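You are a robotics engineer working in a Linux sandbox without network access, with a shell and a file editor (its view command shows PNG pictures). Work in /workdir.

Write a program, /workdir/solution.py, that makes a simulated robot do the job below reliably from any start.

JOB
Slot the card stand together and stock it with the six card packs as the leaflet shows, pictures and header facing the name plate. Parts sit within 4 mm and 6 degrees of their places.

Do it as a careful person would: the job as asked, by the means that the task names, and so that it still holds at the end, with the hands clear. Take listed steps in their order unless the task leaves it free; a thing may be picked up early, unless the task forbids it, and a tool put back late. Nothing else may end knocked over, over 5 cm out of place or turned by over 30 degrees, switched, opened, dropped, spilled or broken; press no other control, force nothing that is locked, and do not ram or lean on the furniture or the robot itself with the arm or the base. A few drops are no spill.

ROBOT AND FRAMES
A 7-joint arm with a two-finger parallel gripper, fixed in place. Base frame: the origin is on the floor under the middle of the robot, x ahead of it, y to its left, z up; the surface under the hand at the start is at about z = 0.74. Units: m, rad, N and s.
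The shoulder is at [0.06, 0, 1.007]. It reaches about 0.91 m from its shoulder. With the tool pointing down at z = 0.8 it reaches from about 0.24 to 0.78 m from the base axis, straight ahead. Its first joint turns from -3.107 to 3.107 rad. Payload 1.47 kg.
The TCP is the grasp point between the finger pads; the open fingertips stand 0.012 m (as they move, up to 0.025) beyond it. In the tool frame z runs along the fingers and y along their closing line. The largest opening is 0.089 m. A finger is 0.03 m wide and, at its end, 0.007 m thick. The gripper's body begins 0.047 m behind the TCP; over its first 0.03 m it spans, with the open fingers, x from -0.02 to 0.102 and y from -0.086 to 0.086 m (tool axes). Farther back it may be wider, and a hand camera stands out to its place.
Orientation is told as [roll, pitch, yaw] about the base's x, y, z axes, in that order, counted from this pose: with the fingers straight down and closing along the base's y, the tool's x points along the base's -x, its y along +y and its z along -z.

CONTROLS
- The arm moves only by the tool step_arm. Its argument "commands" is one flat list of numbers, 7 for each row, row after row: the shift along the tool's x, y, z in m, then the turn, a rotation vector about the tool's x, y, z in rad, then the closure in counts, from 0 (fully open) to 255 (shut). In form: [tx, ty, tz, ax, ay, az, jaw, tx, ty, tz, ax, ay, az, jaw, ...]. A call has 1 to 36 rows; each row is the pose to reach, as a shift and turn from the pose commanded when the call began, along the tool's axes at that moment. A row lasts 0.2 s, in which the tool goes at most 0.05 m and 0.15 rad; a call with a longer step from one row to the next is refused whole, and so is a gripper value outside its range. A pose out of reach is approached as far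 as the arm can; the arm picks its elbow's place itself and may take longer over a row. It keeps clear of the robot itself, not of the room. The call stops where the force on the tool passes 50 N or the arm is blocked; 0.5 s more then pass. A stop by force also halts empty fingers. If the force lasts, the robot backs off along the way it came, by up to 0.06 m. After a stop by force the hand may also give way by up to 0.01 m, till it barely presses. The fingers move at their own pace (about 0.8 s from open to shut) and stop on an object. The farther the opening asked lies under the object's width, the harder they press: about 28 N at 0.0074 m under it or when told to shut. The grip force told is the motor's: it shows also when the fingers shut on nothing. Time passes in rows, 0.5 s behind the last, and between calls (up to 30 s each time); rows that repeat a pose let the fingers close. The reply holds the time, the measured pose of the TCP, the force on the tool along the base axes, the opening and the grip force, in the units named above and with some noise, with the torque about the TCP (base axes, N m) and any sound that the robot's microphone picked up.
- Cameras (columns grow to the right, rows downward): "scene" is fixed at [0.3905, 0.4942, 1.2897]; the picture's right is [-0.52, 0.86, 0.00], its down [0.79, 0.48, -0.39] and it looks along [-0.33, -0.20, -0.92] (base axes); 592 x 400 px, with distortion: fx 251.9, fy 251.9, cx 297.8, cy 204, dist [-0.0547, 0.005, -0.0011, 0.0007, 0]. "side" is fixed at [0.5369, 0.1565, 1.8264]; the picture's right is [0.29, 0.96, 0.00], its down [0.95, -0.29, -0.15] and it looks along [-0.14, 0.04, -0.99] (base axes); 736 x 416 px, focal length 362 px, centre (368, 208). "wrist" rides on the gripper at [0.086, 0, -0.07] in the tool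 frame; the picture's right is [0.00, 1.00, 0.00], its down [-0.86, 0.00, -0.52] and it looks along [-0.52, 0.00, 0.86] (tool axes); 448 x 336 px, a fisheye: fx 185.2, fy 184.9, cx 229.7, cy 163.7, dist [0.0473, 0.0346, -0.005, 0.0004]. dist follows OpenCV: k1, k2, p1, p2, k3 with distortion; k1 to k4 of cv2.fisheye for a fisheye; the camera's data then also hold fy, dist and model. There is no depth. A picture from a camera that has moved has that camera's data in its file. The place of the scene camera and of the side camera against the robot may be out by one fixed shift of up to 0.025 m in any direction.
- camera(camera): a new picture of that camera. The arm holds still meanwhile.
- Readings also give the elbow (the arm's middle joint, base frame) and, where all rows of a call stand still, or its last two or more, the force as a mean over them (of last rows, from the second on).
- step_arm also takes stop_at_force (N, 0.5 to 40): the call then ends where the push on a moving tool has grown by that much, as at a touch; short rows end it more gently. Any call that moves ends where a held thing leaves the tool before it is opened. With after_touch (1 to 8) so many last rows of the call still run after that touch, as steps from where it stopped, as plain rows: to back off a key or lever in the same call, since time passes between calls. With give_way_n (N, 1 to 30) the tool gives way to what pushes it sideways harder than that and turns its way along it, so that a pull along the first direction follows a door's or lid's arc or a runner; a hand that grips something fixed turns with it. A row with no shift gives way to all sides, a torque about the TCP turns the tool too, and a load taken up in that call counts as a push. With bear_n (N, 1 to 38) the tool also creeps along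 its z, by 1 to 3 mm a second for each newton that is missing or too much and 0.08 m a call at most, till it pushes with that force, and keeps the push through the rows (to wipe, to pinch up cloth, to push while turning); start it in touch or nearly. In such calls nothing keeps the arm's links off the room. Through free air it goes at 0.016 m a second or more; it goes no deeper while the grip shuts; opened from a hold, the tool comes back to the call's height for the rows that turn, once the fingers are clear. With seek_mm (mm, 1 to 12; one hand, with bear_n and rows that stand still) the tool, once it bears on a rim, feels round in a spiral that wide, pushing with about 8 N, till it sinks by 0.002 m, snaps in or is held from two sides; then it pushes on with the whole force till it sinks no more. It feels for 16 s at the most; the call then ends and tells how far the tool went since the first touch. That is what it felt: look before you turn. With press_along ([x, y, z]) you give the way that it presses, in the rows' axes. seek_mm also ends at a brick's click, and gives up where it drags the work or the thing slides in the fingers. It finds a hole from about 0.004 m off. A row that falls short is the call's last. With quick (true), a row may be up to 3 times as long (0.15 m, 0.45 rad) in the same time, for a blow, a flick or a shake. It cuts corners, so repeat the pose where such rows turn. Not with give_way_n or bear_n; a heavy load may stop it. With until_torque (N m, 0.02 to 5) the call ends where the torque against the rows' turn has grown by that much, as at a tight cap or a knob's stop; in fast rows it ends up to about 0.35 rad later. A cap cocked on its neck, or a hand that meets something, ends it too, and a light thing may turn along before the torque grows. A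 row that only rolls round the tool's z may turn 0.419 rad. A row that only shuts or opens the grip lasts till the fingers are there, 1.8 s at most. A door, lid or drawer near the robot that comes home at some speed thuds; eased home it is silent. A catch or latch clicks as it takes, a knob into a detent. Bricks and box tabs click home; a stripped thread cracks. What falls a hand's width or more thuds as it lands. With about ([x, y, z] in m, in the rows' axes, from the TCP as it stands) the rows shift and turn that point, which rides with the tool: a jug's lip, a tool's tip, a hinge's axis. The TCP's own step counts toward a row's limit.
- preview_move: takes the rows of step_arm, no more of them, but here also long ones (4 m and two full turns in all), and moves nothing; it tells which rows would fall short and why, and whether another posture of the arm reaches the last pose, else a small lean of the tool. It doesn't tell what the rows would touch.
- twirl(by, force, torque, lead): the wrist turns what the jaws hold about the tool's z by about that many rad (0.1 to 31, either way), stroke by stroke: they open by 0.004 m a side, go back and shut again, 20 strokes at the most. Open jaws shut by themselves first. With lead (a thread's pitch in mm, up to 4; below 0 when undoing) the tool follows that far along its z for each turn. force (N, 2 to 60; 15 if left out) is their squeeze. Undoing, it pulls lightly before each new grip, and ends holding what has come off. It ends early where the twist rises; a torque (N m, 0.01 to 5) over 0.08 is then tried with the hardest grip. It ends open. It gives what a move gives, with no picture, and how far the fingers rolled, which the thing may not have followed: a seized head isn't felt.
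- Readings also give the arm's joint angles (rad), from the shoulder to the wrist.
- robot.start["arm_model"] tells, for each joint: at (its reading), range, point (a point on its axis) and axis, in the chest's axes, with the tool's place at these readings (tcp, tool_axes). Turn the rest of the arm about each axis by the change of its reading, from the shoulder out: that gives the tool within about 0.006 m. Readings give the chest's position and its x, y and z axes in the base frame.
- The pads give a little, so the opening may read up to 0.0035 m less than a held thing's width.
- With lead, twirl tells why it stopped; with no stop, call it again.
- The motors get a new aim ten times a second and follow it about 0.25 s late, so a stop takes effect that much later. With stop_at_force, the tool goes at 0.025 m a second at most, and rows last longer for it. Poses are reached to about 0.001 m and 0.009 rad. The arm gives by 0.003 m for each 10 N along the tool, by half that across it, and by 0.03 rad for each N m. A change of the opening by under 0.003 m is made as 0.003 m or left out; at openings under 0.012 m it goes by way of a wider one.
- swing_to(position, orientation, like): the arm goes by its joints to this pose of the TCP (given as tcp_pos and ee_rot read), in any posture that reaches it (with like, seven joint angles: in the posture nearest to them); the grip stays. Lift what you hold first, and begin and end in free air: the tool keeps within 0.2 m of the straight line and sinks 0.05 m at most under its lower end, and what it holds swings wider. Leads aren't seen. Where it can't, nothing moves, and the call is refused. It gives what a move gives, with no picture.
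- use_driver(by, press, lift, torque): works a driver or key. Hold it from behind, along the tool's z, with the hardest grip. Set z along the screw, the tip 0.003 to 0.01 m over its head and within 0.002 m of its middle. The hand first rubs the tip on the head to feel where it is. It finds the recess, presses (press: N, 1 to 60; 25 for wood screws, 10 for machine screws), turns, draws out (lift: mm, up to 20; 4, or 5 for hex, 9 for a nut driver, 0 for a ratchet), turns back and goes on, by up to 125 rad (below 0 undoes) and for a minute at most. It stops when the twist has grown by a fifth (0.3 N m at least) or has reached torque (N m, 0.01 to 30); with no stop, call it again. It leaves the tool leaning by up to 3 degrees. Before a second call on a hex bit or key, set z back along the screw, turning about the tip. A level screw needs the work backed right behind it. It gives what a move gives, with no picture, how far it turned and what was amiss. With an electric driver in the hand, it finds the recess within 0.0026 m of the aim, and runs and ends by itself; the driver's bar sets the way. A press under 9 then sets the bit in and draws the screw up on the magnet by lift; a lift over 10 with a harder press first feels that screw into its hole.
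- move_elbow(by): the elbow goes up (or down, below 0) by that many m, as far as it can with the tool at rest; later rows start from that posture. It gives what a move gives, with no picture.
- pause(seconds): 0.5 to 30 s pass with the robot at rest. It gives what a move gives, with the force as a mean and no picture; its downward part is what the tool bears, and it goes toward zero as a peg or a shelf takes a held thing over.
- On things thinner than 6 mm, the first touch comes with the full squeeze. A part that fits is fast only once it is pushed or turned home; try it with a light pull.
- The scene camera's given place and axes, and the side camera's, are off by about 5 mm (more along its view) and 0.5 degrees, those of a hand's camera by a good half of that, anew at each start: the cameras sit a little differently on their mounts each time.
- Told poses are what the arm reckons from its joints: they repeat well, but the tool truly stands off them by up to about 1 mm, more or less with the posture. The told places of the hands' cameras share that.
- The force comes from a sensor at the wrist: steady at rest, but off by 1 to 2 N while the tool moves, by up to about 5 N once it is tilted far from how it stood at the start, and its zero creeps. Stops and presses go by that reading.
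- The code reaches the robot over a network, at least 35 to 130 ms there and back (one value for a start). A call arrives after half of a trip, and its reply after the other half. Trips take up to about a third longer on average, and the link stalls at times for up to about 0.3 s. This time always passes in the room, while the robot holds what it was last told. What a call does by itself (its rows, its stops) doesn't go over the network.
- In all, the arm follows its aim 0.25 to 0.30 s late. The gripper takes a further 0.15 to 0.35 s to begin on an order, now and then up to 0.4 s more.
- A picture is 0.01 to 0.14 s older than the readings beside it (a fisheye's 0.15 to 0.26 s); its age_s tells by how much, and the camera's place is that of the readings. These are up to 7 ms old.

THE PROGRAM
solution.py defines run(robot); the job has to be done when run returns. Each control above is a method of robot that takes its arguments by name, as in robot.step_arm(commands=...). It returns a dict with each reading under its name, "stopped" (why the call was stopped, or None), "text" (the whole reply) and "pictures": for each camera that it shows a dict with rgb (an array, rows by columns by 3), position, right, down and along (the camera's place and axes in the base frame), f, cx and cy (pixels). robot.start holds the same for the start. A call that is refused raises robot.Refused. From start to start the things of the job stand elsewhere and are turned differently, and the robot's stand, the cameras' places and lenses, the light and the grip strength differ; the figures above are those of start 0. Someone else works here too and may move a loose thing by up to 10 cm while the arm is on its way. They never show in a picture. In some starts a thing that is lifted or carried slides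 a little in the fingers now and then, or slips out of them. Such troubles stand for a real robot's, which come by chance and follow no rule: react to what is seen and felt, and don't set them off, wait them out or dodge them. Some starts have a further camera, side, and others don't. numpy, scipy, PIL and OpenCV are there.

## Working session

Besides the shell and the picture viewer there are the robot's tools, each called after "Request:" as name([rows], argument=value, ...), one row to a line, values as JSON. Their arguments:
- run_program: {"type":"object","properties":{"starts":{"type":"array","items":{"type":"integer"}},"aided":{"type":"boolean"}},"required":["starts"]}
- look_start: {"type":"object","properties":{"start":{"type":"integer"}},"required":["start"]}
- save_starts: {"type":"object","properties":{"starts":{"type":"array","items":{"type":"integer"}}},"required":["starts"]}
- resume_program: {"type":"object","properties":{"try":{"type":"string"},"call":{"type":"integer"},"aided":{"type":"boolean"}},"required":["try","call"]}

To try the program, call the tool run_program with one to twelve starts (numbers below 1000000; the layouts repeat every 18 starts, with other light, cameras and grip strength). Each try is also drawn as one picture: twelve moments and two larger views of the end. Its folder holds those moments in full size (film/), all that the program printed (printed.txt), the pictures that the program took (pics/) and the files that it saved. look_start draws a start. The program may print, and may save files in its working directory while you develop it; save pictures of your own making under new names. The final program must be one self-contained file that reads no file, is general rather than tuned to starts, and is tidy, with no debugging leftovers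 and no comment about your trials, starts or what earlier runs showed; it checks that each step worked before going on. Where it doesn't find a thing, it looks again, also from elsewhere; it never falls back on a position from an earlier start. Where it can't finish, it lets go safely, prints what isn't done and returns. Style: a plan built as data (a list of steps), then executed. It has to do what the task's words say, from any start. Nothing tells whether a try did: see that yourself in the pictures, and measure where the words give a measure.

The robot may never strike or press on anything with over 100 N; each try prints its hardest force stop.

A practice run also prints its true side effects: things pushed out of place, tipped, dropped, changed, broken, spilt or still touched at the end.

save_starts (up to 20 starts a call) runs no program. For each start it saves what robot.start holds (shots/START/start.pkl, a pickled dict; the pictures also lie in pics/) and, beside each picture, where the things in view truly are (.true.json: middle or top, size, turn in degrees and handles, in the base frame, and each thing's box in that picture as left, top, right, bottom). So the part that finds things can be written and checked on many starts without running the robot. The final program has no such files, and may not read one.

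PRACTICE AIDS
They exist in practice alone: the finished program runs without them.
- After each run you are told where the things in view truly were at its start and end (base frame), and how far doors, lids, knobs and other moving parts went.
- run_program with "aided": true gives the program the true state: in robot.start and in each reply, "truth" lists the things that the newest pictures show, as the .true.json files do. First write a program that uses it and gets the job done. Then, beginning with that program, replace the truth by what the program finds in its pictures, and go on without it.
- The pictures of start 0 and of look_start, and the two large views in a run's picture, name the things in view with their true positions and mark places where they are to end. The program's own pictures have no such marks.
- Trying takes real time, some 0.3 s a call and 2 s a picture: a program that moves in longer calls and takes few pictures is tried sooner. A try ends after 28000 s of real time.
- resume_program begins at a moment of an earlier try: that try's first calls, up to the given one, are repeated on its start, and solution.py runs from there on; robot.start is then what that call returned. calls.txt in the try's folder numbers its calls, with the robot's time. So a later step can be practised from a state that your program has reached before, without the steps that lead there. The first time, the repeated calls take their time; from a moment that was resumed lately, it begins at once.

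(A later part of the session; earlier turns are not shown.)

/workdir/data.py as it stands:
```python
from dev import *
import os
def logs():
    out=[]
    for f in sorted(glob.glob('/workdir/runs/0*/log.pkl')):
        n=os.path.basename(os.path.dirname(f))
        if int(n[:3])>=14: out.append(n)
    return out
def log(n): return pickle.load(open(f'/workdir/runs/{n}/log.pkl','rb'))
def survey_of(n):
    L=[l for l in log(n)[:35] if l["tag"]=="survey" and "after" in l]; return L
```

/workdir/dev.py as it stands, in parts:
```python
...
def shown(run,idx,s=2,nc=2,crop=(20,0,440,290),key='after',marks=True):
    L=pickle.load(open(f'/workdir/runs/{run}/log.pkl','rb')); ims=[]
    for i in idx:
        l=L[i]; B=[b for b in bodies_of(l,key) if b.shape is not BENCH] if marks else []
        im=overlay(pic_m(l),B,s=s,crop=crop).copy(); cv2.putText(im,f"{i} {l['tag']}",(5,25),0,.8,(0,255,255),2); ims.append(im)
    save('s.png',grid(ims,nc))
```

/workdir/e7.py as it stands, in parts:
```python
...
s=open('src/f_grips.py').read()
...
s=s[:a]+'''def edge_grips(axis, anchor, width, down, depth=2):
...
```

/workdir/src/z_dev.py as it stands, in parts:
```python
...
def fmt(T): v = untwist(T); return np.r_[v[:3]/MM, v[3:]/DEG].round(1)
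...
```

Request:
run_program(starts=[248,249,250,251,252,253,254,255,256,257,258,259], aided=true)

```text
start 248: the program ran to its end; ended at 1000 s after 455 calls; force stops 0; side effects: none; picture: runs/074_start248/film.png
truly, at the start (base frame, m): stand plinth middle [0.544, 0.152, 0.755], turned -32.0 degrees; stepped side middle [0.392, 0.38, 0.824], turned -134.0 degrees; stepped side middle [0.435, 0.425, 0.824], turned -134.0 degrees; low rail middle [0.297, 0.282, 0.771], turned -44.0 degrees; tall rail middle [0.328, 0.314, 0.788], turned -44.0 degrees; tall rail middle [0.36, 0.347, 0.788], turned -44.0 degrees; header panel middle [0.47, 0.462, 0.814], turned -44.0 degrees; divided shelf middle [0.796, 0.08, 0.772], turned -44.0 degrees; strawberry card pack middle [0.66, 0.024, 0.784], turned -41.0 degrees; strawberry card pack middle [0.698, -0.102, 0.784], turned -48.0 degrees; divided shelf middle [0.916, 0.113, 0.772], turned -32.0 degrees; sunflower card pack middle [0.657, -0.115, 0.784], turned 137.0 degrees; sunflower card pack middle [0.615, -0.023, 0.784], turned -48.0 degrees; divided shelf middle [0.658, 0.296, 0.772], turned -44.0 degrees; rose card pack middle [0.726, 0.057, 0.784], turned 97.0 degrees; rose card pack middle [0.781, -0.048, 0.784], turned -51.0 degrees
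truly, at the end (base frame, m): stand plinth middle [0.544, 0.152, 0.755], turned -32.0 degrees; stepped side middle [0.477, 0.195, 0.825], turned -32.0 degrees; stepped side middle [0.614, 0.109, 0.825], turned -32.0 degrees; low rail middle [0.517, 0.108, 0.786], turned -32.0 degrees; tall rail middle [0.536, 0.138, 0.803], turned 148.0 degrees; tall rail middle [0.555, 0.167, 0.837], turned 148.0 degrees; header panel middle [0.575, 0.196, 0.904], turned -32.0 degrees; divided shelf middle [0.545, 0.153, 0.83], turned -32.0 degrees; strawberry card pack middle [0.49, 0.146, 0.813], turned -32.0 degrees; strawberry card pack middle [0.563, 0.101, 0.813], turned -32.0 degrees; divided shelf middle [0.565, 0.182, 0.864], turned -32.0 degrees; sunflower card pack middle [0.509, 0.174, 0.847], turned -32.0 degrees; sunflower card pack middle [0.582, 0.128, 0.847], turned -33.0 degrees; divided shelf middle [0.527, 0.123, 0.796], turned 148.0 degrees; rose card pack middle [0.527, 0.204, 0.881], turned -32.0 degrees; rose card pack middle [0.6, 0.159, 0.881], turned -32.0 degrees
The stand is built and stocked.
move shelf aside w29 lean 62>62; swung header 1.1 0.0 -6.0 0.2 -1.1 -0.6; t527 #68 TROUBLE the part slipped out of the fingers sunflower pack z1.008; lose sunflower pack; lose plinth; move sunflower pack aside w76 lean 28>62; read turned sunflower pack; move sunflower pack aside w20 lean 0>0; move sunflower pack aside w20 lean 35>55; t766 #92 TROUBLE the part slipped out of the fingers sunflower pack z1.082; lose sunflower pack; read turned sunflower pack; move sunflower pack aside w76 lean 14>62; t929 #113 TROUBLE the part slipped out of the fingers strawberry pack z0.994; lose strawberry pack | worst 1.8

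start 249: the program ran to its end; ended at 744 s after 378 calls; force stops 0; side effects: none; picture: runs/074_start249/film.png
truly, at the start (base frame, m): stand plinth middle [0.442, 0.134, 0.755], turned 45.0 degrees; stepped side middle [0.299, 0.389, 0.824], turned -135.0 degrees; stepped side middle [0.342, 0.433, 0.824], turned -135.0 degrees; low rail middle [0.203, 0.292, 0.771], turned -45.0 degrees; tall rail middle [0.235, 0.324, 0.788], turned -45.0 degrees; tall rail middle [0.266, 0.356, 0.788], turned -45.0 degrees; header panel middle [0.379, 0.47, 0.814], turned -45.0 degrees; divided shelf middle [0.7, 0.084, 0.772], turned -45.0 degrees; strawberry card pack middle [0.563, 0.029, 0.784], turned -42.0 degrees; strawberry card pack middle [0.561, -0.082, 0.784], turned -157.0 degrees; divided shelf middle [0.834, 0.154, 0.772], turned 4.0 degrees; sunflower card pack middle [0.661, -0.077, 0.784], turned 155.0 degrees; sunflower card pack middle [0.517, -0.017, 0.784], turned -49.0 degrees; divided shelf middle [0.564, 0.302, 0.772], turned -45.0 degrees; rose card pack middle [0.621, 0.05, 0.784], turned -82.0 degrees; rose card pack middle [0.626, -0.15, 0.784], turned 103.0 degrees
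truly, at the end (base frame, m): stand plinth middle [0.442, 0.134, 0.755], turned 45.0 degrees; stepped side middle [0.385, 0.077, 0.825], turned 45.0 degrees; stepped side middle [0.499, 0.191, 0.825], turned 45.0 degrees; low rail middle [0.479, 0.097, 0.786], turned -135.0 degrees; tall rail middle [0.454, 0.122, 0.803], turned -135.0 degrees; tall rail middle [0.429, 0.147, 0.837], turned -135.0 degrees; header panel middle [0.405, 0.171, 0.897], turned 45.0 degrees; divided shelf middle [0.417, 0.159, 0.864], turned 45.0 degrees; strawberry card pack middle [0.437, 0.078, 0.813], turned 45.0 degrees; strawberry card pack middle [0.498, 0.139, 0.813], turned 46.0 degrees; divided shelf middle [0.466, 0.11, 0.796], turned -135.0 degrees; sunflower card pack middle [0.411, 0.103, 0.847], turned 45.0 degrees; sunflower card pack middle [0.472, 0.164, 0.847], turned 45.0 degrees; divided shelf middle [0.442, 0.135, 0.83], turned -135.0 degrees; rose card pack middle [0.448, 0.189, 0.881], turned 45.0 degrees; rose card pack middle [0.387, 0.129, 0.881], turned 45.0 degrees
The stand is built and stocked.
t93 #13 TROUBLE the part slipped out of the fingers left side z0.978; lose left side; t318 #44 TROUBLE the shelf has shifted in the fingers shelf z0.956; lose shelf; lose strawberry pack; t370 #49 TROUBLE the strawberry pack is not where it was None z0.855; swung shelf -0.1 0.4 -0.1 -0.0 0.1 -0.1; move shelf aside w29 lean 25>25 | worst 1.9

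start 250: the program ran to its end; ended at 925 s after 403 calls; force stops 0; side effects: none; picture: runs/074_start250/film.png
truly, at the start (base frame, m): stand plinth middle [0.524, -0.015, 0.755], turned -90.0 degrees; stepped side middle [0.543, 0.235, 0.824], turned 180.0 degrees; stepped side middle [0.605, 0.234, 0.824], turned 180.0 degrees; low rail middle [0.406, 0.236, 0.771], turned -90.0 degrees; tall rail middle [0.451, 0.235, 0.788], turned -90.0 degrees; tall rail middle [0.496, 0.235, 0.788], turned -90.0 degrees; header panel middle [0.656, 0.234, 0.814], turned -90.0 degrees; divided shelf middle [0.614, -0.297, 0.772], turned 89.0 degrees; strawberry card pack middle [0.471, -0.237, 0.784], turned 95.0 degrees; strawberry card pack middle [0.42, -0.453, 0.75], turned -10.0 degrees; divided shelf middle [0.667, -0.266, 0.772], turned -90.0 degrees; sunflower card pack middle [0.541, -0.292, 0.784], turned -159.0 degrees; sunflower card pack middle [0.38, -0.296, 0.784], turned 103.0 degrees; divided shelf middle [0.664, -0.016, 0.772], turned -90.0 degrees; rose card pack middle [0.425, -0.257, 0.784], turned 95.0 degrees; rose card pack middle [0.551, -0.456, 0.75], turned -172.0 degrees
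truly, at the end (base frame, m): stand plinth middle [0.525, -0.015, 0.755], turned -90.0 degrees; stepped side middle [0.526, 0.066, 0.825], turned -90.0 degrees; stepped side middle [0.525, -0.096, 0.825], turned -90.0 degrees; low rail middle [0.473, -0.015, 0.786], turned 90.0 degrees; tall rail middle [0.508, -0.015, 0.803], turned 90.0 degrees; tall rail middle [0.543, -0.015, 0.837], turned 90.0 degrees; header panel middle [0.578, -0.016, 0.897], turned -90.0 degrees; divided shelf middle [0.526, -0.015, 0.83], turned -90.0 degrees; strawberry card pack middle [0.49, 0.028, 0.813], turned -90.0 degrees; strawberry card pack middle [0.49, -0.058, 0.813], turned -90.0 degrees; divided shelf middle [0.561, -0.016, 0.864], turned -90.0 degrees; sunflower card pack middle [0.525, -0.058, 0.847], turned -90.0 degrees; sunflower card pack middle [0.526, 0.027, 0.847], turned -90.0 degrees; divided shelf middle [0.491, -0.015, 0.796], turned 90.0 degrees; rose card pack middle [0.561, 0.029, 0.881], turned -90.0 degrees; rose card pack middle [0.561, -0.058, 0.881], turned -90.0 degrees
The stand is built and stocked.
move rose pack aside w76 lean 15>15; move rose pack aside w76 lean 35>55; move strawberry pack aside w76 lean 30>60; read turned strawberry pack; move strawberry pack aside w76 lean 35>55; move strawberry pack aside w76 lean 28>62 | worst 1.7

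start 251: the program ran to its end; ended at 749 s after 383 calls; force stops 0; side effects: none; picture: runs/074_start251/film.png
truly, at the start (base frame, m): stand plinth middle [0.554, 0.123, 0.755], turned 143.0 degrees; stepped side middle [0.393, 0.348, 0.824], turned -133.0 degrees; stepped side middle [0.436, 0.393, 0.824], turned -133.0 degrees; low rail middle [0.3, 0.249, 0.771], turned -43.0 degrees; tall rail middle [0.331, 0.282, 0.788], turned -43.0 degrees; tall rail middle [0.361, 0.315, 0.788], turned -43.0 degrees; header panel middle [0.471, 0.431, 0.814], turned -43.0 degrees; divided shelf middle [0.801, 0.051, 0.772], turned -43.0 degrees; strawberry card pack middle [0.684, -0.015, 0.784], turned -128.0 degrees; strawberry card pack middle [0.79, -0.157, 0.784], turned -145.0 degrees; divided shelf middle [0.926, 0.04, 0.772], turned 116.0 degrees; sunflower card pack middle [0.766, -0.02, 0.784], turned -12.0 degrees; sunflower card pack middle [0.62, -0.053, 0.784], turned -47.0 degrees; divided shelf middle [0.634, 0.251, 0.772], turned 133.0 degrees; rose card pack middle [0.762, -0.117, 0.784], turned -137.0 degrees; rose card pack middle [0.68, -0.111, 0.784], turned 30.0 degrees
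truly, at the end (base frame, m): stand plinth middle [0.554, 0.123, 0.755], turned 143.0 degrees; stepped side middle [0.619, 0.074, 0.825], turned 143.0 degrees; stepped side middle [0.49, 0.172, 0.825], turned 143.0 degrees; low rail middle [0.586, 0.165, 0.786], turned 143.0 degrees; tall rail middle [0.565, 0.136, 0.803], turned -37.0 degrees; tall rail middle [0.543, 0.109, 0.837], turned -37.0 degrees; header panel middle [0.522, 0.081, 0.897], turned 143.0 degrees; divided shelf middle [0.575, 0.15, 0.796], turned 143.0 degrees; strawberry card pack middle [0.542, 0.176, 0.813], turned 143.0 degrees; strawberry card pack middle [0.61, 0.123, 0.813], turned 143.0 degrees; divided shelf middle [0.533, 0.095, 0.864], turned -37.0 degrees; sunflower card pack middle [0.521, 0.15, 0.847], turned 143.0 degrees; sunflower card pack middle [0.589, 0.097, 0.847], turned 143.0 degrees; divided shelf middle [0.554, 0.122, 0.83], turned 143.0 degrees; rose card pack middle [0.498, 0.121, 0.881], turned 143.0 degrees; rose card pack middle [0.567, 0.069, 0.881], turned 143.0 degrees
The stand is built and stocked.
move shelf aside w4 lean 46>45; review left side redo []; review right side redo []; centred strawberry pack; centred strawberry pack | worst 1.9

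start 252: the program ran to its end; ended at 762 s after 403 calls; force stops 0; side effects: none; picture: runs/074_start252/film.png
truly, at the start (base frame, m): stand plinth middle [0.458, 0.323, 0.755], turned 149.0 degrees; stepped side middle [0.274, 0.508, 0.824], turned -135.0 degrees; stepped side middle [0.318, 0.552, 0.824], turned -135.0 degrees; low rail middle [0.178, 0.411, 0.771], turned -45.0 degrees; tall rail middle [0.21, 0.443, 0.788], turned -45.0 degrees; tall rail middle [0.241, 0.475, 0.788], turned -45.0 degrees; header panel middle [0.354, 0.589, 0.814], turned -45.0 degrees; divided shelf middle [0.675, 0.202, 0.772], turned -45.0 degrees; strawberry card pack middle [0.537, 0.148, 0.784], turned -42.0 degrees; strawberry card pack middle [0.574, 0.021, 0.784], turned -49.0 degrees; divided shelf middle [0.807, 0.273, 0.772], turned 7.0 degrees; sunflower card pack middle [0.665, 0.114, 0.784], turned -42.0 degrees; sunflower card pack middle [0.653, 0.047, 0.784], turned -71.0 degrees; divided shelf middle [0.539, 0.42, 0.772], turned -45.0 degrees; rose card pack middle [0.583, 0.195, 0.784], turned -42.0 degrees; rose card pack middle [0.581, -0.047, 0.784], turned -58.0 degrees
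truly, at the end (base frame, m): stand plinth middle [0.458, 0.323, 0.755], turned 149.0 degrees; stepped side middle [0.527, 0.281, 0.825], turned 149.0 degrees; stepped side middle [0.389, 0.365, 0.825], turned 149.0 degrees; low rail middle [0.485, 0.368, 0.786], turned -31.0 degrees; tall rail middle [0.467, 0.338, 0.803], turned -31.0 degrees; tall rail middle [0.449, 0.308, 0.837], turned 149.0 degrees; header panel middle [0.431, 0.278, 0.897], turned 149.0 degrees; divided shelf middle [0.44, 0.292, 0.864], turned 149.0 degrees; strawberry card pack middle [0.512, 0.33, 0.813], turned 149.0 degrees; strawberry card pack middle [0.439, 0.375, 0.813], turned 149.0 degrees; divided shelf middle [0.476, 0.352, 0.796], turned -32.0 degrees; sunflower card pack middle [0.496, 0.301, 0.847], turned 149.0 degrees; sunflower card pack middle [0.421, 0.345, 0.847], turned 149.0 degrees; divided shelf middle [0.457, 0.323, 0.83], turned -31.0 degrees; rose card pack middle [0.404, 0.316, 0.881], turned 149.0 degrees; rose card pack middle [0.477, 0.271, 0.881], turned 149.0 degrees
The stand is built and stocked.
review right side redo []; review tall rail redo []; move shelf aside w29 lean 25>25; move rose pack aside w20 lean 0>0; centred strawberry pack; centred strawberry pack | worst 2.4

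start 253: the program ran to its end; ended at 637 s after 326 calls; force stops 0; side effects: none; picture: runs/074_start253/film.png
truly, at the start (base frame, m): stand plinth middle [0.249, 0.343, 0.755], turned -141.0 degrees; stepped side middle [0.088, 0.597, 0.824], turned -131.0 degrees; stepped side middle [0.129, 0.644, 0.824], turned -131.0 degrees; low rail middle [-0.002, 0.494, 0.771], turned -41.0 degrees; tall rail middle [0.027, 0.528, 0.788], turned -41.0 degrees; tall rail middle [0.057, 0.562, 0.788], turned -41.0 degrees; header panel middle [0.162, 0.682, 0.814], turned -41.0 degrees; divided shelf middle [0.514, 0.302, 0.772], turned -38.0 degrees; strawberry card pack middle [0.371, 0.253, 0.784], turned -38.0 degrees; strawberry card pack middle [0.448, 0.076, 0.784], turned 82.0 degrees; divided shelf middle [0.588, 0.32, 0.772], turned -46.0 degrees; sunflower card pack middle [0.474, 0.241, 0.784], turned -125.0 degrees; sunflower card pack middle [0.34, 0.178, 0.784], turned -13.0 degrees; divided shelf middle [0.349, 0.566, 0.772], turned -40.0 degrees; rose card pack middle [0.536, 0.172, 0.784], turned 120.0 degrees; rose card pack middle [0.612, 0.392, 0.784], turned 148.0 degrees
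truly, at the end (base frame, m): stand plinth middle [0.249, 0.343, 0.755], turned -141.0 degrees; stepped side middle [0.312, 0.394, 0.825], turned -141.0 degrees; stepped side middle [0.187, 0.292, 0.825], turned -141.0 degrees; low rail middle [0.217, 0.384, 0.786], turned 39.0 degrees; tall rail middle [0.239, 0.356, 0.803], turned 39.0 degrees; tall rail middle [0.261, 0.329, 0.837], turned -141.0 degrees; header panel middle [0.283, 0.302, 0.897], turned -141.0 degrees; divided shelf middle [0.272, 0.315, 0.864], turned 39.0 degrees; strawberry card pack middle [0.194, 0.342, 0.813], turned -141.0 degrees; strawberry card pack middle [0.261, 0.398, 0.813], turned -141.0 degrees; divided shelf middle [0.251, 0.343, 0.83], turned 39.0 degrees; sunflower card pack middle [0.217, 0.315, 0.847], turned -141.0 degrees; sunflower card pack middle [0.283, 0.371, 0.847], turned -141.0 degrees; divided shelf middle [0.228, 0.369, 0.796], turned -141.0 degrees; rose card pack middle [0.306, 0.343, 0.881], turned -141.0 degrees; rose card pack middle [0.239, 0.288, 0.881], turned -140.0 degrees
The stand is built and stocked.
lose shelf; t323 #46 TROUBLE the shelf is not where it was None z0.859 | worst 1.9

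start 254: the program ran to its end; ended at 815 s after 380 calls; force stops 0; side effects: none; picture: runs/074_start254/film.png
truly, at the start (base frame, m): stand plinth middle [0.53, 0.276, 0.755], turned -45.0 degrees; stepped side middle [0.365, 0.464, 0.824], turned -135.0 degrees; stepped side middle [0.409, 0.508, 0.824], turned -135.0 degrees; low rail middle [0.269, 0.368, 0.771], turned -45.0 degrees; tall rail middle [0.301, 0.4, 0.788], turned -45.0 degrees; tall rail middle [0.332, 0.431, 0.788], turned -45.0 degrees; header panel middle [0.445, 0.544, 0.814], turned -45.0 degrees; divided shelf middle [0.764, 0.156, 0.772], turned -45.0 degrees; strawberry card pack middle [0.758, -0.031, 0.784], turned 110.0 degrees; strawberry card pack middle [0.731, -0.146, 0.75], turned -157.0 degrees; divided shelf middle [0.802, 0.035, 0.772], turned 145.0 degrees; sunflower card pack middle [0.887, 0.194, 0.784], turned -26.0 degrees; sunflower card pack middle [0.632, -0.038, 0.784], turned -79.0 degrees; divided shelf middle [0.629, 0.375, 0.772], turned -45.0 degrees; rose card pack middle [0.672, 0.148, 0.784], turned -42.0 degrees; rose card pack middle [0.692, 0.035, 0.784], turned 120.0 degrees
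truly, at the end (base frame, m): stand plinth middle [0.531, 0.276, 0.755], turned -45.0 degrees; stepped side middle [0.474, 0.333, 0.825], turned -45.0 degrees; stepped side middle [0.588, 0.219, 0.825], turned -45.0 degrees; low rail middle [0.494, 0.239, 0.786], turned 135.0 degrees; tall rail middle [0.519, 0.264, 0.803], turned 135.0 degrees; tall rail middle [0.544, 0.289, 0.837], turned 135.0 degrees; header panel middle [0.568, 0.313, 0.897], turned -45.0 degrees; divided shelf middle [0.532, 0.277, 0.83], turned -45.0 degrees; strawberry card pack middle [0.537, 0.221, 0.813], turned -45.0 degrees; strawberry card pack middle [0.476, 0.281, 0.813], turned -45.0 degrees; divided shelf middle [0.556, 0.301, 0.864], turned 135.0 degrees; sunflower card pack middle [0.501, 0.307, 0.847], turned -45.0 degrees; sunflower card pack middle [0.561, 0.246, 0.847], turned -45.0 degrees; divided shelf middle [0.507, 0.252, 0.796], turned 135.0 degrees; rose card pack middle [0.526, 0.331, 0.881], turned -45.0 degrees; rose card pack middle [0.587, 0.271, 0.881], turned -45.0 degrees
The stand is built and stocked.
move sunflower pack aside w20 lean 45>45; review left side redo []; move rose pack aside w20 lean 0>0; move strawberry pack aside w76 lean 0>0 | worst 1.8

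start 255: the program ran to its end; ended at 682 s after 333 calls; force stops 0; side effects: none; picture: runs/074_start255/film.png
truly, at the start (base frame, m): stand plinth middle [0.46, 0.205, 0.755], turned -45.0 degrees; stepped side middle [0.295, 0.393, 0.824], turned -135.0 degrees; stepped side middle [0.338, 0.437, 0.824], turned -135.0 degrees; low rail middle [0.198, 0.297, 0.771], turned -45.0 degrees; tall rail middle [0.23, 0.329, 0.788], turned -45.0 degrees; tall rail middle [0.262, 0.361, 0.788], turned -45.0 degrees; header panel middle [0.375, 0.474, 0.814], turned -45.0 degrees; divided shelf middle [0.693, 0.085, 0.772], turned -45.0 degrees; strawberry card pack middle [0.555, 0.032, 0.784], turned -42.0 degrees; strawberry card pack middle [0.631, 0.012, 0.784], turned -53.0 degrees; divided shelf middle [0.803, 0.147, 0.772], turned -142.0 degrees; sunflower card pack middle [0.783, -0.002, 0.784], turned 73.0 degrees; sunflower card pack middle [0.681, -0.029, 0.784], turned -131.0 degrees; divided shelf middle [0.62, 0.226, 0.772], turned 136.0 degrees; rose card pack middle [0.485, -0.048, 0.784], turned -49.0 degrees; rose card pack middle [0.718, -0.082, 0.784], turned -145.0 degrees
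truly, at the end (base frame, m): stand plinth middle [0.46, 0.205, 0.755], turned -45.0 degrees; stepped side middle [0.403, 0.263, 0.825], turned -45.0 degrees; stepped side middle [0.517, 0.149, 0.825], turned -45.0 degrees; low rail middle [0.423, 0.168, 0.786], turned -45.0 degrees; tall rail middle [0.448, 0.193, 0.803], turned -45.0 degrees; tall rail middle [0.473, 0.218, 0.837], turned -45.0 degrees; header panel middle [0.497, 0.243, 0.897], turned -45.0 degrees; divided shelf middle [0.485, 0.232, 0.864], turned -45.0 degrees; strawberry card pack middle [0.404, 0.212, 0.813], turned -45.0 degrees; strawberry card pack middle [0.465, 0.151, 0.813], turned -45.0 degrees; divided shelf middle [0.436, 0.181, 0.796], turned -45.0 degrees; sunflower card pack middle [0.491, 0.176, 0.847], turned -45.0 degrees; sunflower card pack middle [0.43, 0.236, 0.847], turned -45.0 degrees; divided shelf middle [0.461, 0.207, 0.83], turned -45.0 degrees; rose card pack middle [0.453, 0.261, 0.881], turned -45.0 degrees; rose card pack middle [0.515, 0.201, 0.881], turned -45.0 degrees
The stand is built and stocked.
review left side redo []; move shelf aside w29 lean 15>15 | worst 2.1

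start 256: the program ran to its end; ended at 655 s after 334 calls; force stops 0; side effects: none; picture: runs/074_start256/film.png
truly, at the start (base frame, m): stand plinth middle [0.495, 0.265, 0.755], turned 56.0 degrees; stepped side middle [0.368, 0.431, 0.824], turned -135.0 degrees; stepped side middle [0.412, 0.475, 0.824], turned -135.0 degrees; low rail middle [0.272, 0.335, 0.771], turned -45.0 degrees; tall rail middle [0.304, 0.366, 0.788], turned -45.0 degrees; tall rail middle [0.336, 0.398, 0.788], turned -45.0 degrees; header panel middle [0.448, 0.512, 0.814], turned -45.0 degrees; divided shelf middle [0.768, 0.124, 0.772], turned -45.0 degrees; strawberry card pack middle [0.63, 0.07, 0.784], turned -42.0 degrees; strawberry card pack middle [0.632, -0.038, 0.784], turned -115.0 degrees; divided shelf middle [0.881, 0.161, 0.772], turned 17.0 degrees; sunflower card pack middle [0.757, 0.035, 0.784], turned -42.0 degrees; sunflower card pack middle [0.757, -0.036, 0.784], turned 126.0 degrees; divided shelf middle [0.679, 0.247, 0.772], turned 44.0 degrees; rose card pack middle [0.676, 0.116, 0.784], turned -42.0 degrees; rose card pack middle [0.722, -0.096, 0.784], turned -129.0 degrees
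truly, at the end (base frame, m): stand plinth middle [0.495, 0.265, 0.755], turned 56.0 degrees; stepped side middle [0.449, 0.199, 0.825], turned 56.0 degrees; stepped side middle [0.541, 0.333, 0.825], turned 56.0 degrees; low rail middle [0.538, 0.236, 0.786], turned 56.0 degrees; tall rail middle [0.509, 0.256, 0.803], turned -124.0 degrees; tall rail middle [0.48, 0.276, 0.837], turned 56.0 degrees; header panel middle [0.451, 0.295, 0.897], turned 56.0 degrees; divided shelf middle [0.523, 0.247, 0.796], turned 56.0 degrees; strawberry card pack middle [0.548, 0.283, 0.813], turned 55.0 degrees; strawberry card pack middle [0.499, 0.211, 0.813], turned 55.0 degrees; divided shelf middle [0.466, 0.286, 0.864], turned 56.0 degrees; sunflower card pack middle [0.519, 0.302, 0.847], turned 55.0 degrees; sunflower card pack middle [0.469, 0.23, 0.847], turned 55.0 degrees; rose card pack middle [0.442, 0.25, 0.881], turned 55.0 degrees; rose card pack middle [0.491, 0.321, 0.881], turned 56.0 degrees; project board middle [0.615, 0.325, 0.743], turned -45.0 degrees
The stand is built and stocked.
move shelf aside w29 lean 35>35; centred strawberry pack | worst 2.0

start 257: the program ran to its end; ended at 630 s after 320 calls; force stops 0; side effects: none; picture: runs/074_start257/film.png
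truly, at the start (base frame, m): stand plinth middle [0.395, 0.319, 0.755], turned -155.0 degrees; stepped side middle [0.259, 0.5, 0.824], turned -135.0 degrees; stepped side middle [0.303, 0.543, 0.824], turned -135.0 degrees; low rail middle [0.163, 0.403, 0.771], turned -45.0 degrees; tall rail middle [0.194, 0.435, 0.788], turned -45.0 degrees; tall rail middle [0.226, 0.467, 0.788], turned -45.0 degrees; header panel middle [0.339, 0.58, 0.814], turned -45.0 degrees; divided shelf middle [0.63, 0.2, 0.772], turned 146.0 degrees; strawberry card pack middle [0.52, 0.138, 0.784], turned -42.0 degrees; strawberry card pack middle [0.615, -0.035, 0.784], turned 113.0 degrees; divided shelf middle [0.704, 0.237, 0.772], turned -45.0 degrees; sunflower card pack middle [0.789, 0.26, 0.784], turned -92.0 degrees; sunflower card pack middle [0.474, 0.092, 0.784], turned -49.0 degrees; divided shelf middle [0.523, 0.41, 0.772], turned -45.0 degrees; rose card pack middle [0.566, 0.184, 0.784], turned -42.0 degrees; rose card pack middle [0.73, 0.078, 0.784], turned -153.0 degrees
truly, at the end (base frame, m): stand plinth middle [0.395, 0.319, 0.755], turned -155.0 degrees; stepped side middle [0.469, 0.352, 0.825], turned -155.0 degrees; stepped side middle [0.322, 0.284, 0.825], turned -155.0 degrees; low rail middle [0.373, 0.366, 0.786], turned 25.0 degrees; tall rail middle [0.388, 0.334, 0.803], turned 25.0 degrees; tall rail middle [0.403, 0.302, 0.837], turned -155.0 degrees; header panel middle [0.417, 0.271, 0.897], turned -155.0 degrees; divided shelf middle [0.411, 0.287, 0.864], turned 25.0 degrees; strawberry card pack middle [0.342, 0.333, 0.813], turned -155.0 degrees; strawberry card pack middle [0.421, 0.368, 0.813], turned -155.0 degrees; divided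 shelf middle [0.396, 0.318, 0.83], turned -155.0 degrees; sunflower card pack middle [0.356, 0.301, 0.847], turned -155.0 degrees; sunflower card pack middle [0.436, 0.337, 0.847], turned -155.0 degrees; divided shelf middle [0.381, 0.35, 0.796], turned 25.0 degrees; rose card pack middle [0.448, 0.305, 0.881], turned -155.0 degrees; rose card pack middle [0.371, 0.269, 0.881], turned -155.0 degrees
The stand is built and stocked.
centred strawberry pack | worst 1.8

start 258: the program ran to its end; ended at 694 s after 345 calls; force stops 0; side effects: none; picture: runs/074_start258/film.png
truly, at the start (base frame, m): stand plinth middle [0.391, 0.175, 0.755], turned 149.0 degrees; stepped side middle [0.287, 0.416, 0.824], turned -135.0 degrees; stepped side middle [0.331, 0.46, 0.824], turned -135.0 degrees; low rail middle [0.191, 0.32, 0.771], turned -45.0 degrees; tall rail middle [0.222, 0.351, 0.788], turned -45.0 degrees; tall rail middle [0.254, 0.383, 0.788], turned -45.0 degrees; header panel middle [0.368, 0.496, 0.814], turned -45.0 degrees; divided shelf middle [0.685, 0.107, 0.772], turned -45.0 degrees; strawberry card pack middle [0.604, 0.064, 0.784], turned -114.0 degrees; strawberry card pack middle [0.598, -0.092, 0.784], turned 120.0 degrees; divided shelf middle [0.731, 0.153, 0.772], turned -45.0 degrees; sunflower card pack middle [0.747, -0.021, 0.784], turned 48.0 degrees; sunflower card pack middle [0.674, 0.001, 0.784], turned 131.0 degrees; divided shelf middle [0.551, 0.326, 0.772], turned -45.0 degrees; rose card pack middle [0.798, 0.154, 0.784], turned 126.0 degrees; rose card pack middle [0.542, 0.0, 0.784], turned -63.0 degrees
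truly, at the end (base frame, m): stand plinth middle [0.391, 0.175, 0.755], turned 149.0 degrees; stepped side middle [0.46, 0.133, 0.825], turned 149.0 degrees; stepped side middle [0.322, 0.217, 0.825], turned 149.0 degrees; low rail middle [0.418, 0.22, 0.786], turned 149.0 degrees; tall rail middle [0.4, 0.19, 0.803], turned -31.0 degrees; tall rail middle [0.382, 0.16, 0.837], turned -31.0 degrees; header panel middle [0.364, 0.13, 0.897], turned 149.0 degrees; divided shelf middle [0.372, 0.145, 0.864], turned 149.0 degrees; strawberry card pack middle [0.372, 0.227, 0.813], turned 149.0 degrees; strawberry card pack middle [0.447, 0.183, 0.813], turned 149.0 degrees; divided shelf middle [0.39, 0.175, 0.83], turned 149.0 degrees; sunflower card pack middle [0.428, 0.153, 0.847], turned 149.0 degrees; sunflower card pack middle [0.354, 0.198, 0.847], turned 149.0 degrees; divided shelf middle [0.408, 0.204, 0.796], turned -31.0 degrees; rose card pack middle [0.336, 0.168, 0.881], turned 149.0 degrees; rose card pack middle [0.41, 0.123, 0.881], turned 149.0 degrees
The stand is built and stocked.
lose shelf; t310 #41 TROUBLE the shelf is not where it was None z0.856; move rose pack aside w76 lean 15>15 | worst 1.5

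start 259: the program ran to its end; ended at 775 s after 247 calls; force stops 0; side effects: none; picture: runs/074_start259/film.png
truly, at the start (base frame, m): stand plinth middle [0.486, 0.253, 0.755], turned -41.0 degrees; stepped side middle [0.39, 0.484, 0.824], turned -137.0 degrees; stepped side middle [0.435, 0.527, 0.824], turned -137.0 degrees; low rail middle [0.291, 0.39, 0.771], turned -47.0 degrees; tall rail middle [0.323, 0.421, 0.788], turned -47.0 degrees; tall rail middle [0.356, 0.452, 0.788], turned -47.0 degrees; header panel middle [0.472, 0.562, 0.814], turned -47.0 degrees; divided shelf middle [0.78, 0.165, 0.772], turned -47.0 degrees; strawberry card pack middle [0.863, 0.063, 0.784], turned 7.0 degrees; strawberry card pack middle [0.634, 0.015, 0.784], turned -52.0 degrees; divided shelf middle [0.91, 0.187, 0.772], turned -93.0 degrees; sunflower card pack middle [0.696, 0.067, 0.784], turned 43.0 degrees; sunflower card pack middle [0.676, 0.145, 0.784], turned -143.0 degrees; divided shelf middle [0.604, 0.38, 0.772], turned 91.0 degrees; rose card pack middle [0.685, -0.096, 0.784], turned 124.0 degrees; rose card pack middle [0.741, -0.053, 0.784], turned 55.0 degrees
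truly, at the end (base frame, m): stand plinth middle [0.486, 0.253, 0.755], turned -41.0 degrees; stepped side middle [0.425, 0.307, 0.825], turned -41.0 degrees; stepped side middle [0.547, 0.199, 0.825], turned -41.0 degrees; low rail middle [0.452, 0.214, 0.786], turned 139.0 degrees; tall rail middle [0.475, 0.24, 0.803], turned -41.0 degrees; tall rail middle [0.498, 0.267, 0.837], turned 139.0 degrees; header panel middle [0.521, 0.293, 0.897], turned -42.0 degrees; divided shelf middle [0.509, 0.281, 0.864], turned -42.0 degrees; strawberry card pack middle [0.863, 0.063, 0.784], turned 7.0 degrees; strawberry card pack middle [0.634, 0.015, 0.784], turned -52.0 degrees; divided shelf middle [0.965, 0.239, 0.772], turned -94.0 degrees; sunflower card pack middle [0.696, 0.067, 0.784], turned 43.0 degrees; sunflower card pack middle [0.676, 0.145, 0.784], turned -143.0 degrees; divided shelf middle [0.487, 0.254, 0.83], turned -41.0 degrees; rose card pack middle [0.685, -0.096, 0.784], turned 124.0 degrees; rose card pack middle [0.741, -0.053, 0.784], turned 55.0 degrees
Stopped at: install shelf, because no shelf can be taken.
Not in place: shelf, rose pack, rose pack, sunflower pack, sunflower pack, strawberry pack, strawberry pack
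move shelf aside w4 lean 45>45; lose shelf; t83 #12 TROUBLE the shelf is not where it was None z0.841; lose shelf; t128 #16 TROUBLE the shelf is not where it was None z0.913; lose shelf; t410 #53 TROUBLE no shelf can be taken None z0.912; t458 #56 TROUBLE no shelf can be taken None z0.960; t505 #59 TROUBLE no shelf can be taken None z0.960; t552 #62 TROUBLE no shelf can be taken None z0.960; t598 #65 TROUBLE no shelf can be taken None z0.960; t644 #68 TROUBLE no shelf can be taken None z0.959; t691 #71 TROUBLE no shelf can be taken None z0.960 | worst 1.4
```

```bash
cd /workdir; grep -n "move header" -A14 runs/074_start248/detail.txt | cut -c1-190; grep -n "^adjust\|final header\|plinth" runs/074_start248/detail.txt | cut -c1-170 | tail -22; echo; sed -n 15,45p runs/074_start259/detail.txt | cut -c1-170
```

```text
64:move header final w5 lean 0>0
65-35 t300 take header 0.98/108 d[-0.0 -0.3 -0.0 0.1 0.1 0.1] hand[0.6 0.1 0.1] 
66-  feel False 0.4 -0.2 0.6 -0.2 -0.1 0.0 | 0.0 0.0 -0.1
67-36 t305 take header 0.96/104 d[-0.1 0.0 -0.0 -0.2 -0.1 0.2] hand[0.7 -0.1 0.6] 
68-  feel False 0.0 -0.5 0.7 -0.2 -0.1 0.0 | -0.1 0.7 -0.6
69-37 t313 measure_load header 0.80/104 d[0.0 -0.0 0.2 0.0 -0.0 0.0] hand[-0.2 0.3 0.3] 
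70-** swung header 1.1 0.0 -6.0 0.2 -1.1 -0.6
71-  feel True -1.0 0.3 -11.5 -0.2 -0.1 0.1 | 0.7 0.3 0.4
72-38 t323 put header 0.96/110 d[-0.1 0.2 0.2 -0.1 -0.0 0.1] hand[0.3 0.5 0.3] 
73-move shelf final w4 lean 15>15
74-39 t335 take shelf 0.91/99 d[-0.3 -0.9 0.1 -0.0 0.1 -0.1] hand[-2.5 0.8 0.5] 
75-  feel False 0.5 0.5 0.3 -0.0 0.0 -0.0 | 0.0 1.3 -0.1
76-40 t339 take shelf 0.94/212 d[0.1 0.3 0.9 -0.1 0.0 -0.3] hand[-2.4 0.2 -0.2] 
77-  feel False -0.3 -0.1 -0.4 -0.0 0.0 -0.0 | 0.1 0.5 -0.5
78-41 t351 measure_load shelf 0.98/210 d[0.1 0.8 0.8 0.0 -0.0 0.1] hand[-0.8 0.5 0.1] header:0.32
3:  find plinth True 7 0.96/617 1s [543.3 150.3 764.   -0.   -0.  -32.1] sound 0.93
4:adjust 10 #11 -0.2 1.6 -3.3 -0.1 0.2 -0.3 rack:0.94 low :0.95 tall:0.93 tall:0.89 left:0.91 righ:0.93 head:0.97 plin:0.99
14:adjust 10 #11 -0.4 1.5 -3.2 -0.1 0.2 -0.3 rack:0.94 low :0.95 tall:0.95 tall:0.90 left:0.91 righ:0.92 head:0.95 plin:0.99 stra:0.97 stra:0.96 sunf:0.97 sunf:0.98 rose:
138:adjust 3 #71 -0.4 1.5 -3.2 -0.1 0.2 -0.3 rack:0.97 low :0.94 tall:0.90 tall:0.96 left:0.83 righ:0.82 head:0.58 plin:0.39 stra:0.98 stra:0.99 sunf:0.99 rose:0.93 rose:
139:** lose plinth
141:  find plinth True 3 0.85/1945 1s [545.7 151.3 764.   -0.    0.  -32.2] sound 0.85
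142:adjust 3 #71 -0.4 1.5 -3.2 -0.1 0.2 -0.3 rack:0.97 stra:0.97 stra:0.98 sunf:0.99 sunf:0.96 plin:0.39 low :0.94 tall:0.90 tall:0.96 left:0.83 righ:0.83 head:0.63 rose:
148:73 t591 measure_load sunflower pack 0.98/99 d[-0.1 -0.2 -0.5 -0.1 -0.1 -0.1] hand[-2.0 -1.4 0.8] plinth:0.30
192:adjust 3 #95 -0.4 1.5 -3.2 -0.1 0.2 -0.3 rack:0.95 stra:0.93 stra:0.90 sunf:0.90 plin:0.76 low :0.82 tall:0.86 tall:0.78 left:0.84 righ:0.89 head:0.43 rose:0.62 rose:
195:adjust 3 #95 -0.4 1.5 -3.2 -0.1 0.2 -0.3 rack:0.99 stra:0.93 stra:0.90 sunf:0.90 plin:0.82 low :0.82 tall:0.86 tall:0.82 left:0.81 righ:0.85 head:0.43 rose:0.58 rose:
224:109 t908 centre strawberry pack 0.89/155 d[-0.4 -0.3 -0.0 -0.4 -0.1 0.4] hand[-0.3 0.3 1.6] plinth:0.29,right side:0.64
225:110 t910 put strawberry pack 0.95/135 d[-0.1 0.1 0.3 -0.1 -0.1 -0.2] hand[-0.4 0.1 0.4] plinth:0.26
236:adjust 3 #116 -0.4 1.5 -3.2 -0.1 0.2 -0.3 rack:0.92 stra:0.96 sunf:0.97 plin:0.70 low :0.74 tall:0.47 tall:0.75 left:0.79 righ:0.69 head:0.69 rose:0.96 rose:0.98 shel
238:adjust 3 #116 -0.4 1.5 -3.2 -0.1 0.2 -0.3 rack:0.91 stra:0.96 sunf:0.97 plin:0.77 low :0.84 tall:0.82 tall:0.76 left:0.80 righ:0.92 head:0.74 rose:0.96 rose:0.98 shel
250:adjust 3 #125 -0.4 1.5 -3.2 -0.1 0.2 -0.3 rack:0.99 stra:0.96 sunf:0.95 plin:0.92 low :0.88 tall:0.74 tall:0.74 left:0.83 righ:0.86 head:0.68 rose:0.96 rose:0.95 shel
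251:adjust 3 #125 -0.4 1.5 -3.2 -0.1 0.2 -0.3 rack:0.99 stra:0.96 sunf:0.95 plin:0.94 low :0.90 tall:0.67 tall:0.81 left:0.79 righ:0.86 head:0.65 rose:0.95 rose:0.95 shel
258:final header [-0.1  0.2  0.2 -0.1 -0.   0.1]

** move shelf aside w4 lean 45>45
11 t83 take shelf 0.24/85 d[0.5 -1.9 0.0 -0.0 0.0 0.6] hand[1.5 -0.9 2.2] 
** lose shelf
** t83 #12 TROUBLE the shelf is not where it was None z0.841
   at ['attempt', 'gather', 'advance', 'shift_part', 'shift_part', 'take', 'confirm']
  feel False 0.0 -0.2 -0.1 -0.1 -0.1 -0.1 | 1.0 -1.0 0.3
adjust 3 #15 0.6 -0.0 -9.4 0.0 0.0 0.3 rack:0.97 low :0.89 tall:0.87 tall:0.83 left:0.64 righ:0.89 head:0.83 plin:0.99 stra:0.99 stra:0.98 sunf:0.97 sunf:0.96 rose:0.97 r
  find shelf True 3 0.95/80 1s [967.3 238.9 746.    0.8  -0.4 -94.2] sound 0.77
adjust 3 #15 0.6 -0.0 -9.4 0.0 0.0 0.3 rack:0.97 low :0.89 tall:0.84 tall:0.83 left:0.67 righ:0.89 head:0.83 plin:0.99 stra:0.99 stra:0.98 sunf:0.97 sunf:0.96 rose:0.96 r
move left side final w5 lean 0>0
15 t128 take left side 0.86/109 d[-0.2 0.0 0.1 -0.2 0.3 -0.4] hand[0.4 -0.2 0.4] plinth:0.48,shelf:0.06
** lose shelf
** t128 #16 TROUBLE the shelf is not where it was None z0.913
   at ['attempt', 'install', 'advance', 'shift_part', 'shift_part', 'take', 'confirm']
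  feel False 0.1 -0.9 -0.4 -0.1 -0.0 -0.1 | 0.0 0.2 -0.1
adjust 3 #19 0.6 -0.0 -9.4 0.0 0.0 0.3 rack:0.93 low :0.83 tall:0.96 tall:0.96 left:0.87 righ:0.96 head:0.95 plin:1.00 stra:0.96 stra:0.98 sunf:0.98 sunf:0.99 rose:0.93 r
  find shelf True 3 0.98/261 1s [604.3 379.8 746.2  -0.1   0.2  91.4] sound 0.91
adjust 3 #19 0.6 -0.0 -9.4 0.0 0.0 0.3 rack:0.93 low :0.83 tall:0.96 tall:0.96 left:0.86 righ:0.96 head:0.95 plin:1.00 stra:0.97 stra:0.98 sunf:0.98 sunf:0.99 rose:0.94 r
move left side final w5 lean 0>0
19 t156 take left side 0.93/93 d[0.5 -0.1 0.1 -0.0 -0.0 -0.0] hand[-1.6 0.3 0.3] 
  feel False 0.1 0.0 0.7 0.2 -0.2 0.2 | -0.2 -0.1 0.0
20 t161 take left side 0.88/110 d[0.1 0.0 0.4 0.0 0.1 -0.1] hand[-1.9 -0.1 0.6] 
  feel False 0.0 0.5 -0.1 0.2 -0.2 0.1 | 0.1 0.1 -0.2
21 t169 measure_load left side 0.94/111 d[0.1 0.3 0.6 -0.2 -0.0 -0.0] hand[-1.0 -1.1 0.6] 
  >> 172.4 ["stopped in row 7: the force on the tool changed by as much as was asked; the commanded pose now lies on the row's line, as far along as the tool got"] stoppe
  feel True -0.2 0.4 -7.2 0.0 0.1 -0.0 | 0.1 0.2 0.5
22 t176 put left side 0.92/90 d[0.2 -0.1 0.1 -0.0 0.2 0.1] hand[-0.9 -0.9 0.2] 
move right side final w5 lean 0>0
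23 t181 take right side 0.94/157 d[0.3 0.2 0.0 -0.2 -0.2 0.2] hand[1.2 0.0 -0.3] 
  feel False 0.2 -0.2 0.5 -0.1 0.1 0.1 | -0.1 -0.1 0.3
24 t186 take right side 0.94/104 d[0.1 -0.2 -0.2 0.1 -0.2 0.0] hand[1.1 -0.1 1.1] 
```

```bash
cd /workdir && cat > t122.py <<'E'
from data import *
L=log('074_start248')
for k in (35,36,37,38,39,41,42,68):
    for t in L[k]['truth']:
        if 'header' in t['name'] or (k in (37,38) and ('plinth' in t['name'] or 'side' in t['name'])): print(k,{a:b for a,b in t.items() if a not in ('box','handles','size')})
    st=L[k].get('after') or L[k]['before']; print('   est',[fmt(s['pose']) for s in st if s['name']=='header'])
shown('074_start248',[37,38,41,68],2,2)
E
python3 t122.py; grep -h "feel True" runs/07[034]_start*/detail.txt | wc -l
```

```text
35 {'name': 'header panel', 'centre': [0.47, 0.462, 0.814], 'yaw': -44.0, 'tilt': 0, 'foot_top_z': [0.752, 0.877]}
   est [array([470.34, 462.44, 751.98,   0.21,  -0.14, -43.81])]
36 {'name': 'header panel', 'centre': [0.47, 0.462, 0.814], 'yaw': -44.0, 'tilt': 0, 'foot_top_z': [0.752, 0.877]}
   est [array([470.14, 462.02, 751.45,   0.04,  -0.22, -43.67])]
37 {'name': 'stand plinth', 'centre': [0.544, 0.152, 0.755], 'yaw': -32.0, 'tilt': 0, 'foot_top_z': [0.746, 0.764]}
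37 {'name': 'stepped side', 'centre': [0.475, 0.194, 0.825], 'yaw': -32.0, 'tilt': 0, 'foot_top_z': [0.752, 0.897]}
37 {'name': 'stepped side', 'centre': [0.612, 0.109, 0.825], 'yaw': -32.0, 'tilt': 0, 'foot_top_z': [0.752, 0.897]}
37 {'name': 'header panel', 'centre': [0.571, 0.195, 0.97], 'yaw': -32.0, 'tilt': 0, 'foot_top_z': [0.907, 1.033]}
   est [array([571.64, 194.56, 907.49,   0.18,  -0.09, -32.06])]
38 {'name': 'stand plinth', 'centre': [0.544, 0.152, 0.755], 'yaw': -32.0, 'tilt': 0, 'foot_top_z': [0.746, 0.764]}
38 {'name': 'stepped side', 'centre': [0.476, 0.194, 0.825], 'yaw': -32.0, 'tilt': 1, 'foot_top_z': [0.752, 0.897]}
38 {'name': 'stepped side', 'centre': [0.613, 0.108, 0.825], 'yaw': -32.0, 'tilt': 1, 'foot_top_z': [0.752, 0.897]}
38 {'name': 'header panel', 'centre': [0.574, 0.194, 0.907], 'yaw': -32.0, 'tilt': 2, 'foot_top_z': [0.841, 0.973]}
   est [array([571.5 , 194.94, 834.89,  -0.07,  -0.03, -32.02])]
39 {'name': 'header panel', 'centre': [0.574, 0.194, 0.907], 'yaw': -32.0, 'tilt': 2, 'foot_top_z': [0.841, 0.973]}
   est [array([571.5 , 194.94, 834.89,  -0.07,  -0.03, -32.02])]
41 {'name': 'header panel', 'centre': [0.574, 0.194, 0.907], 'yaw': -32.0, 'tilt': 2, 'foot_top_z': [0.841, 0.973]}
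   est [array([571.99, 194.83, 834.89,  -0.07,  -0.03, -31.99])]
42 {'name': 'header panel', 'centre': [0.574, 0.194, 0.907], 'yaw': -32.0, 'tilt': 2, 'foot_top_z': [0.841, 0.973]}
   est [array([572.31, 194.9 , 834.89,  -0.07,  -0.03, -32.07])]
68 {'name': 'header panel', 'centre': [0.575, 0.196, 0.905], 'yaw': -32.0, 'tilt': 2, 'foot_top_z': [0.839, 0.971]}
   est [array([573.79, 195.88, 834.89,  -0.07,  -0.03, -32.11])]
642
```

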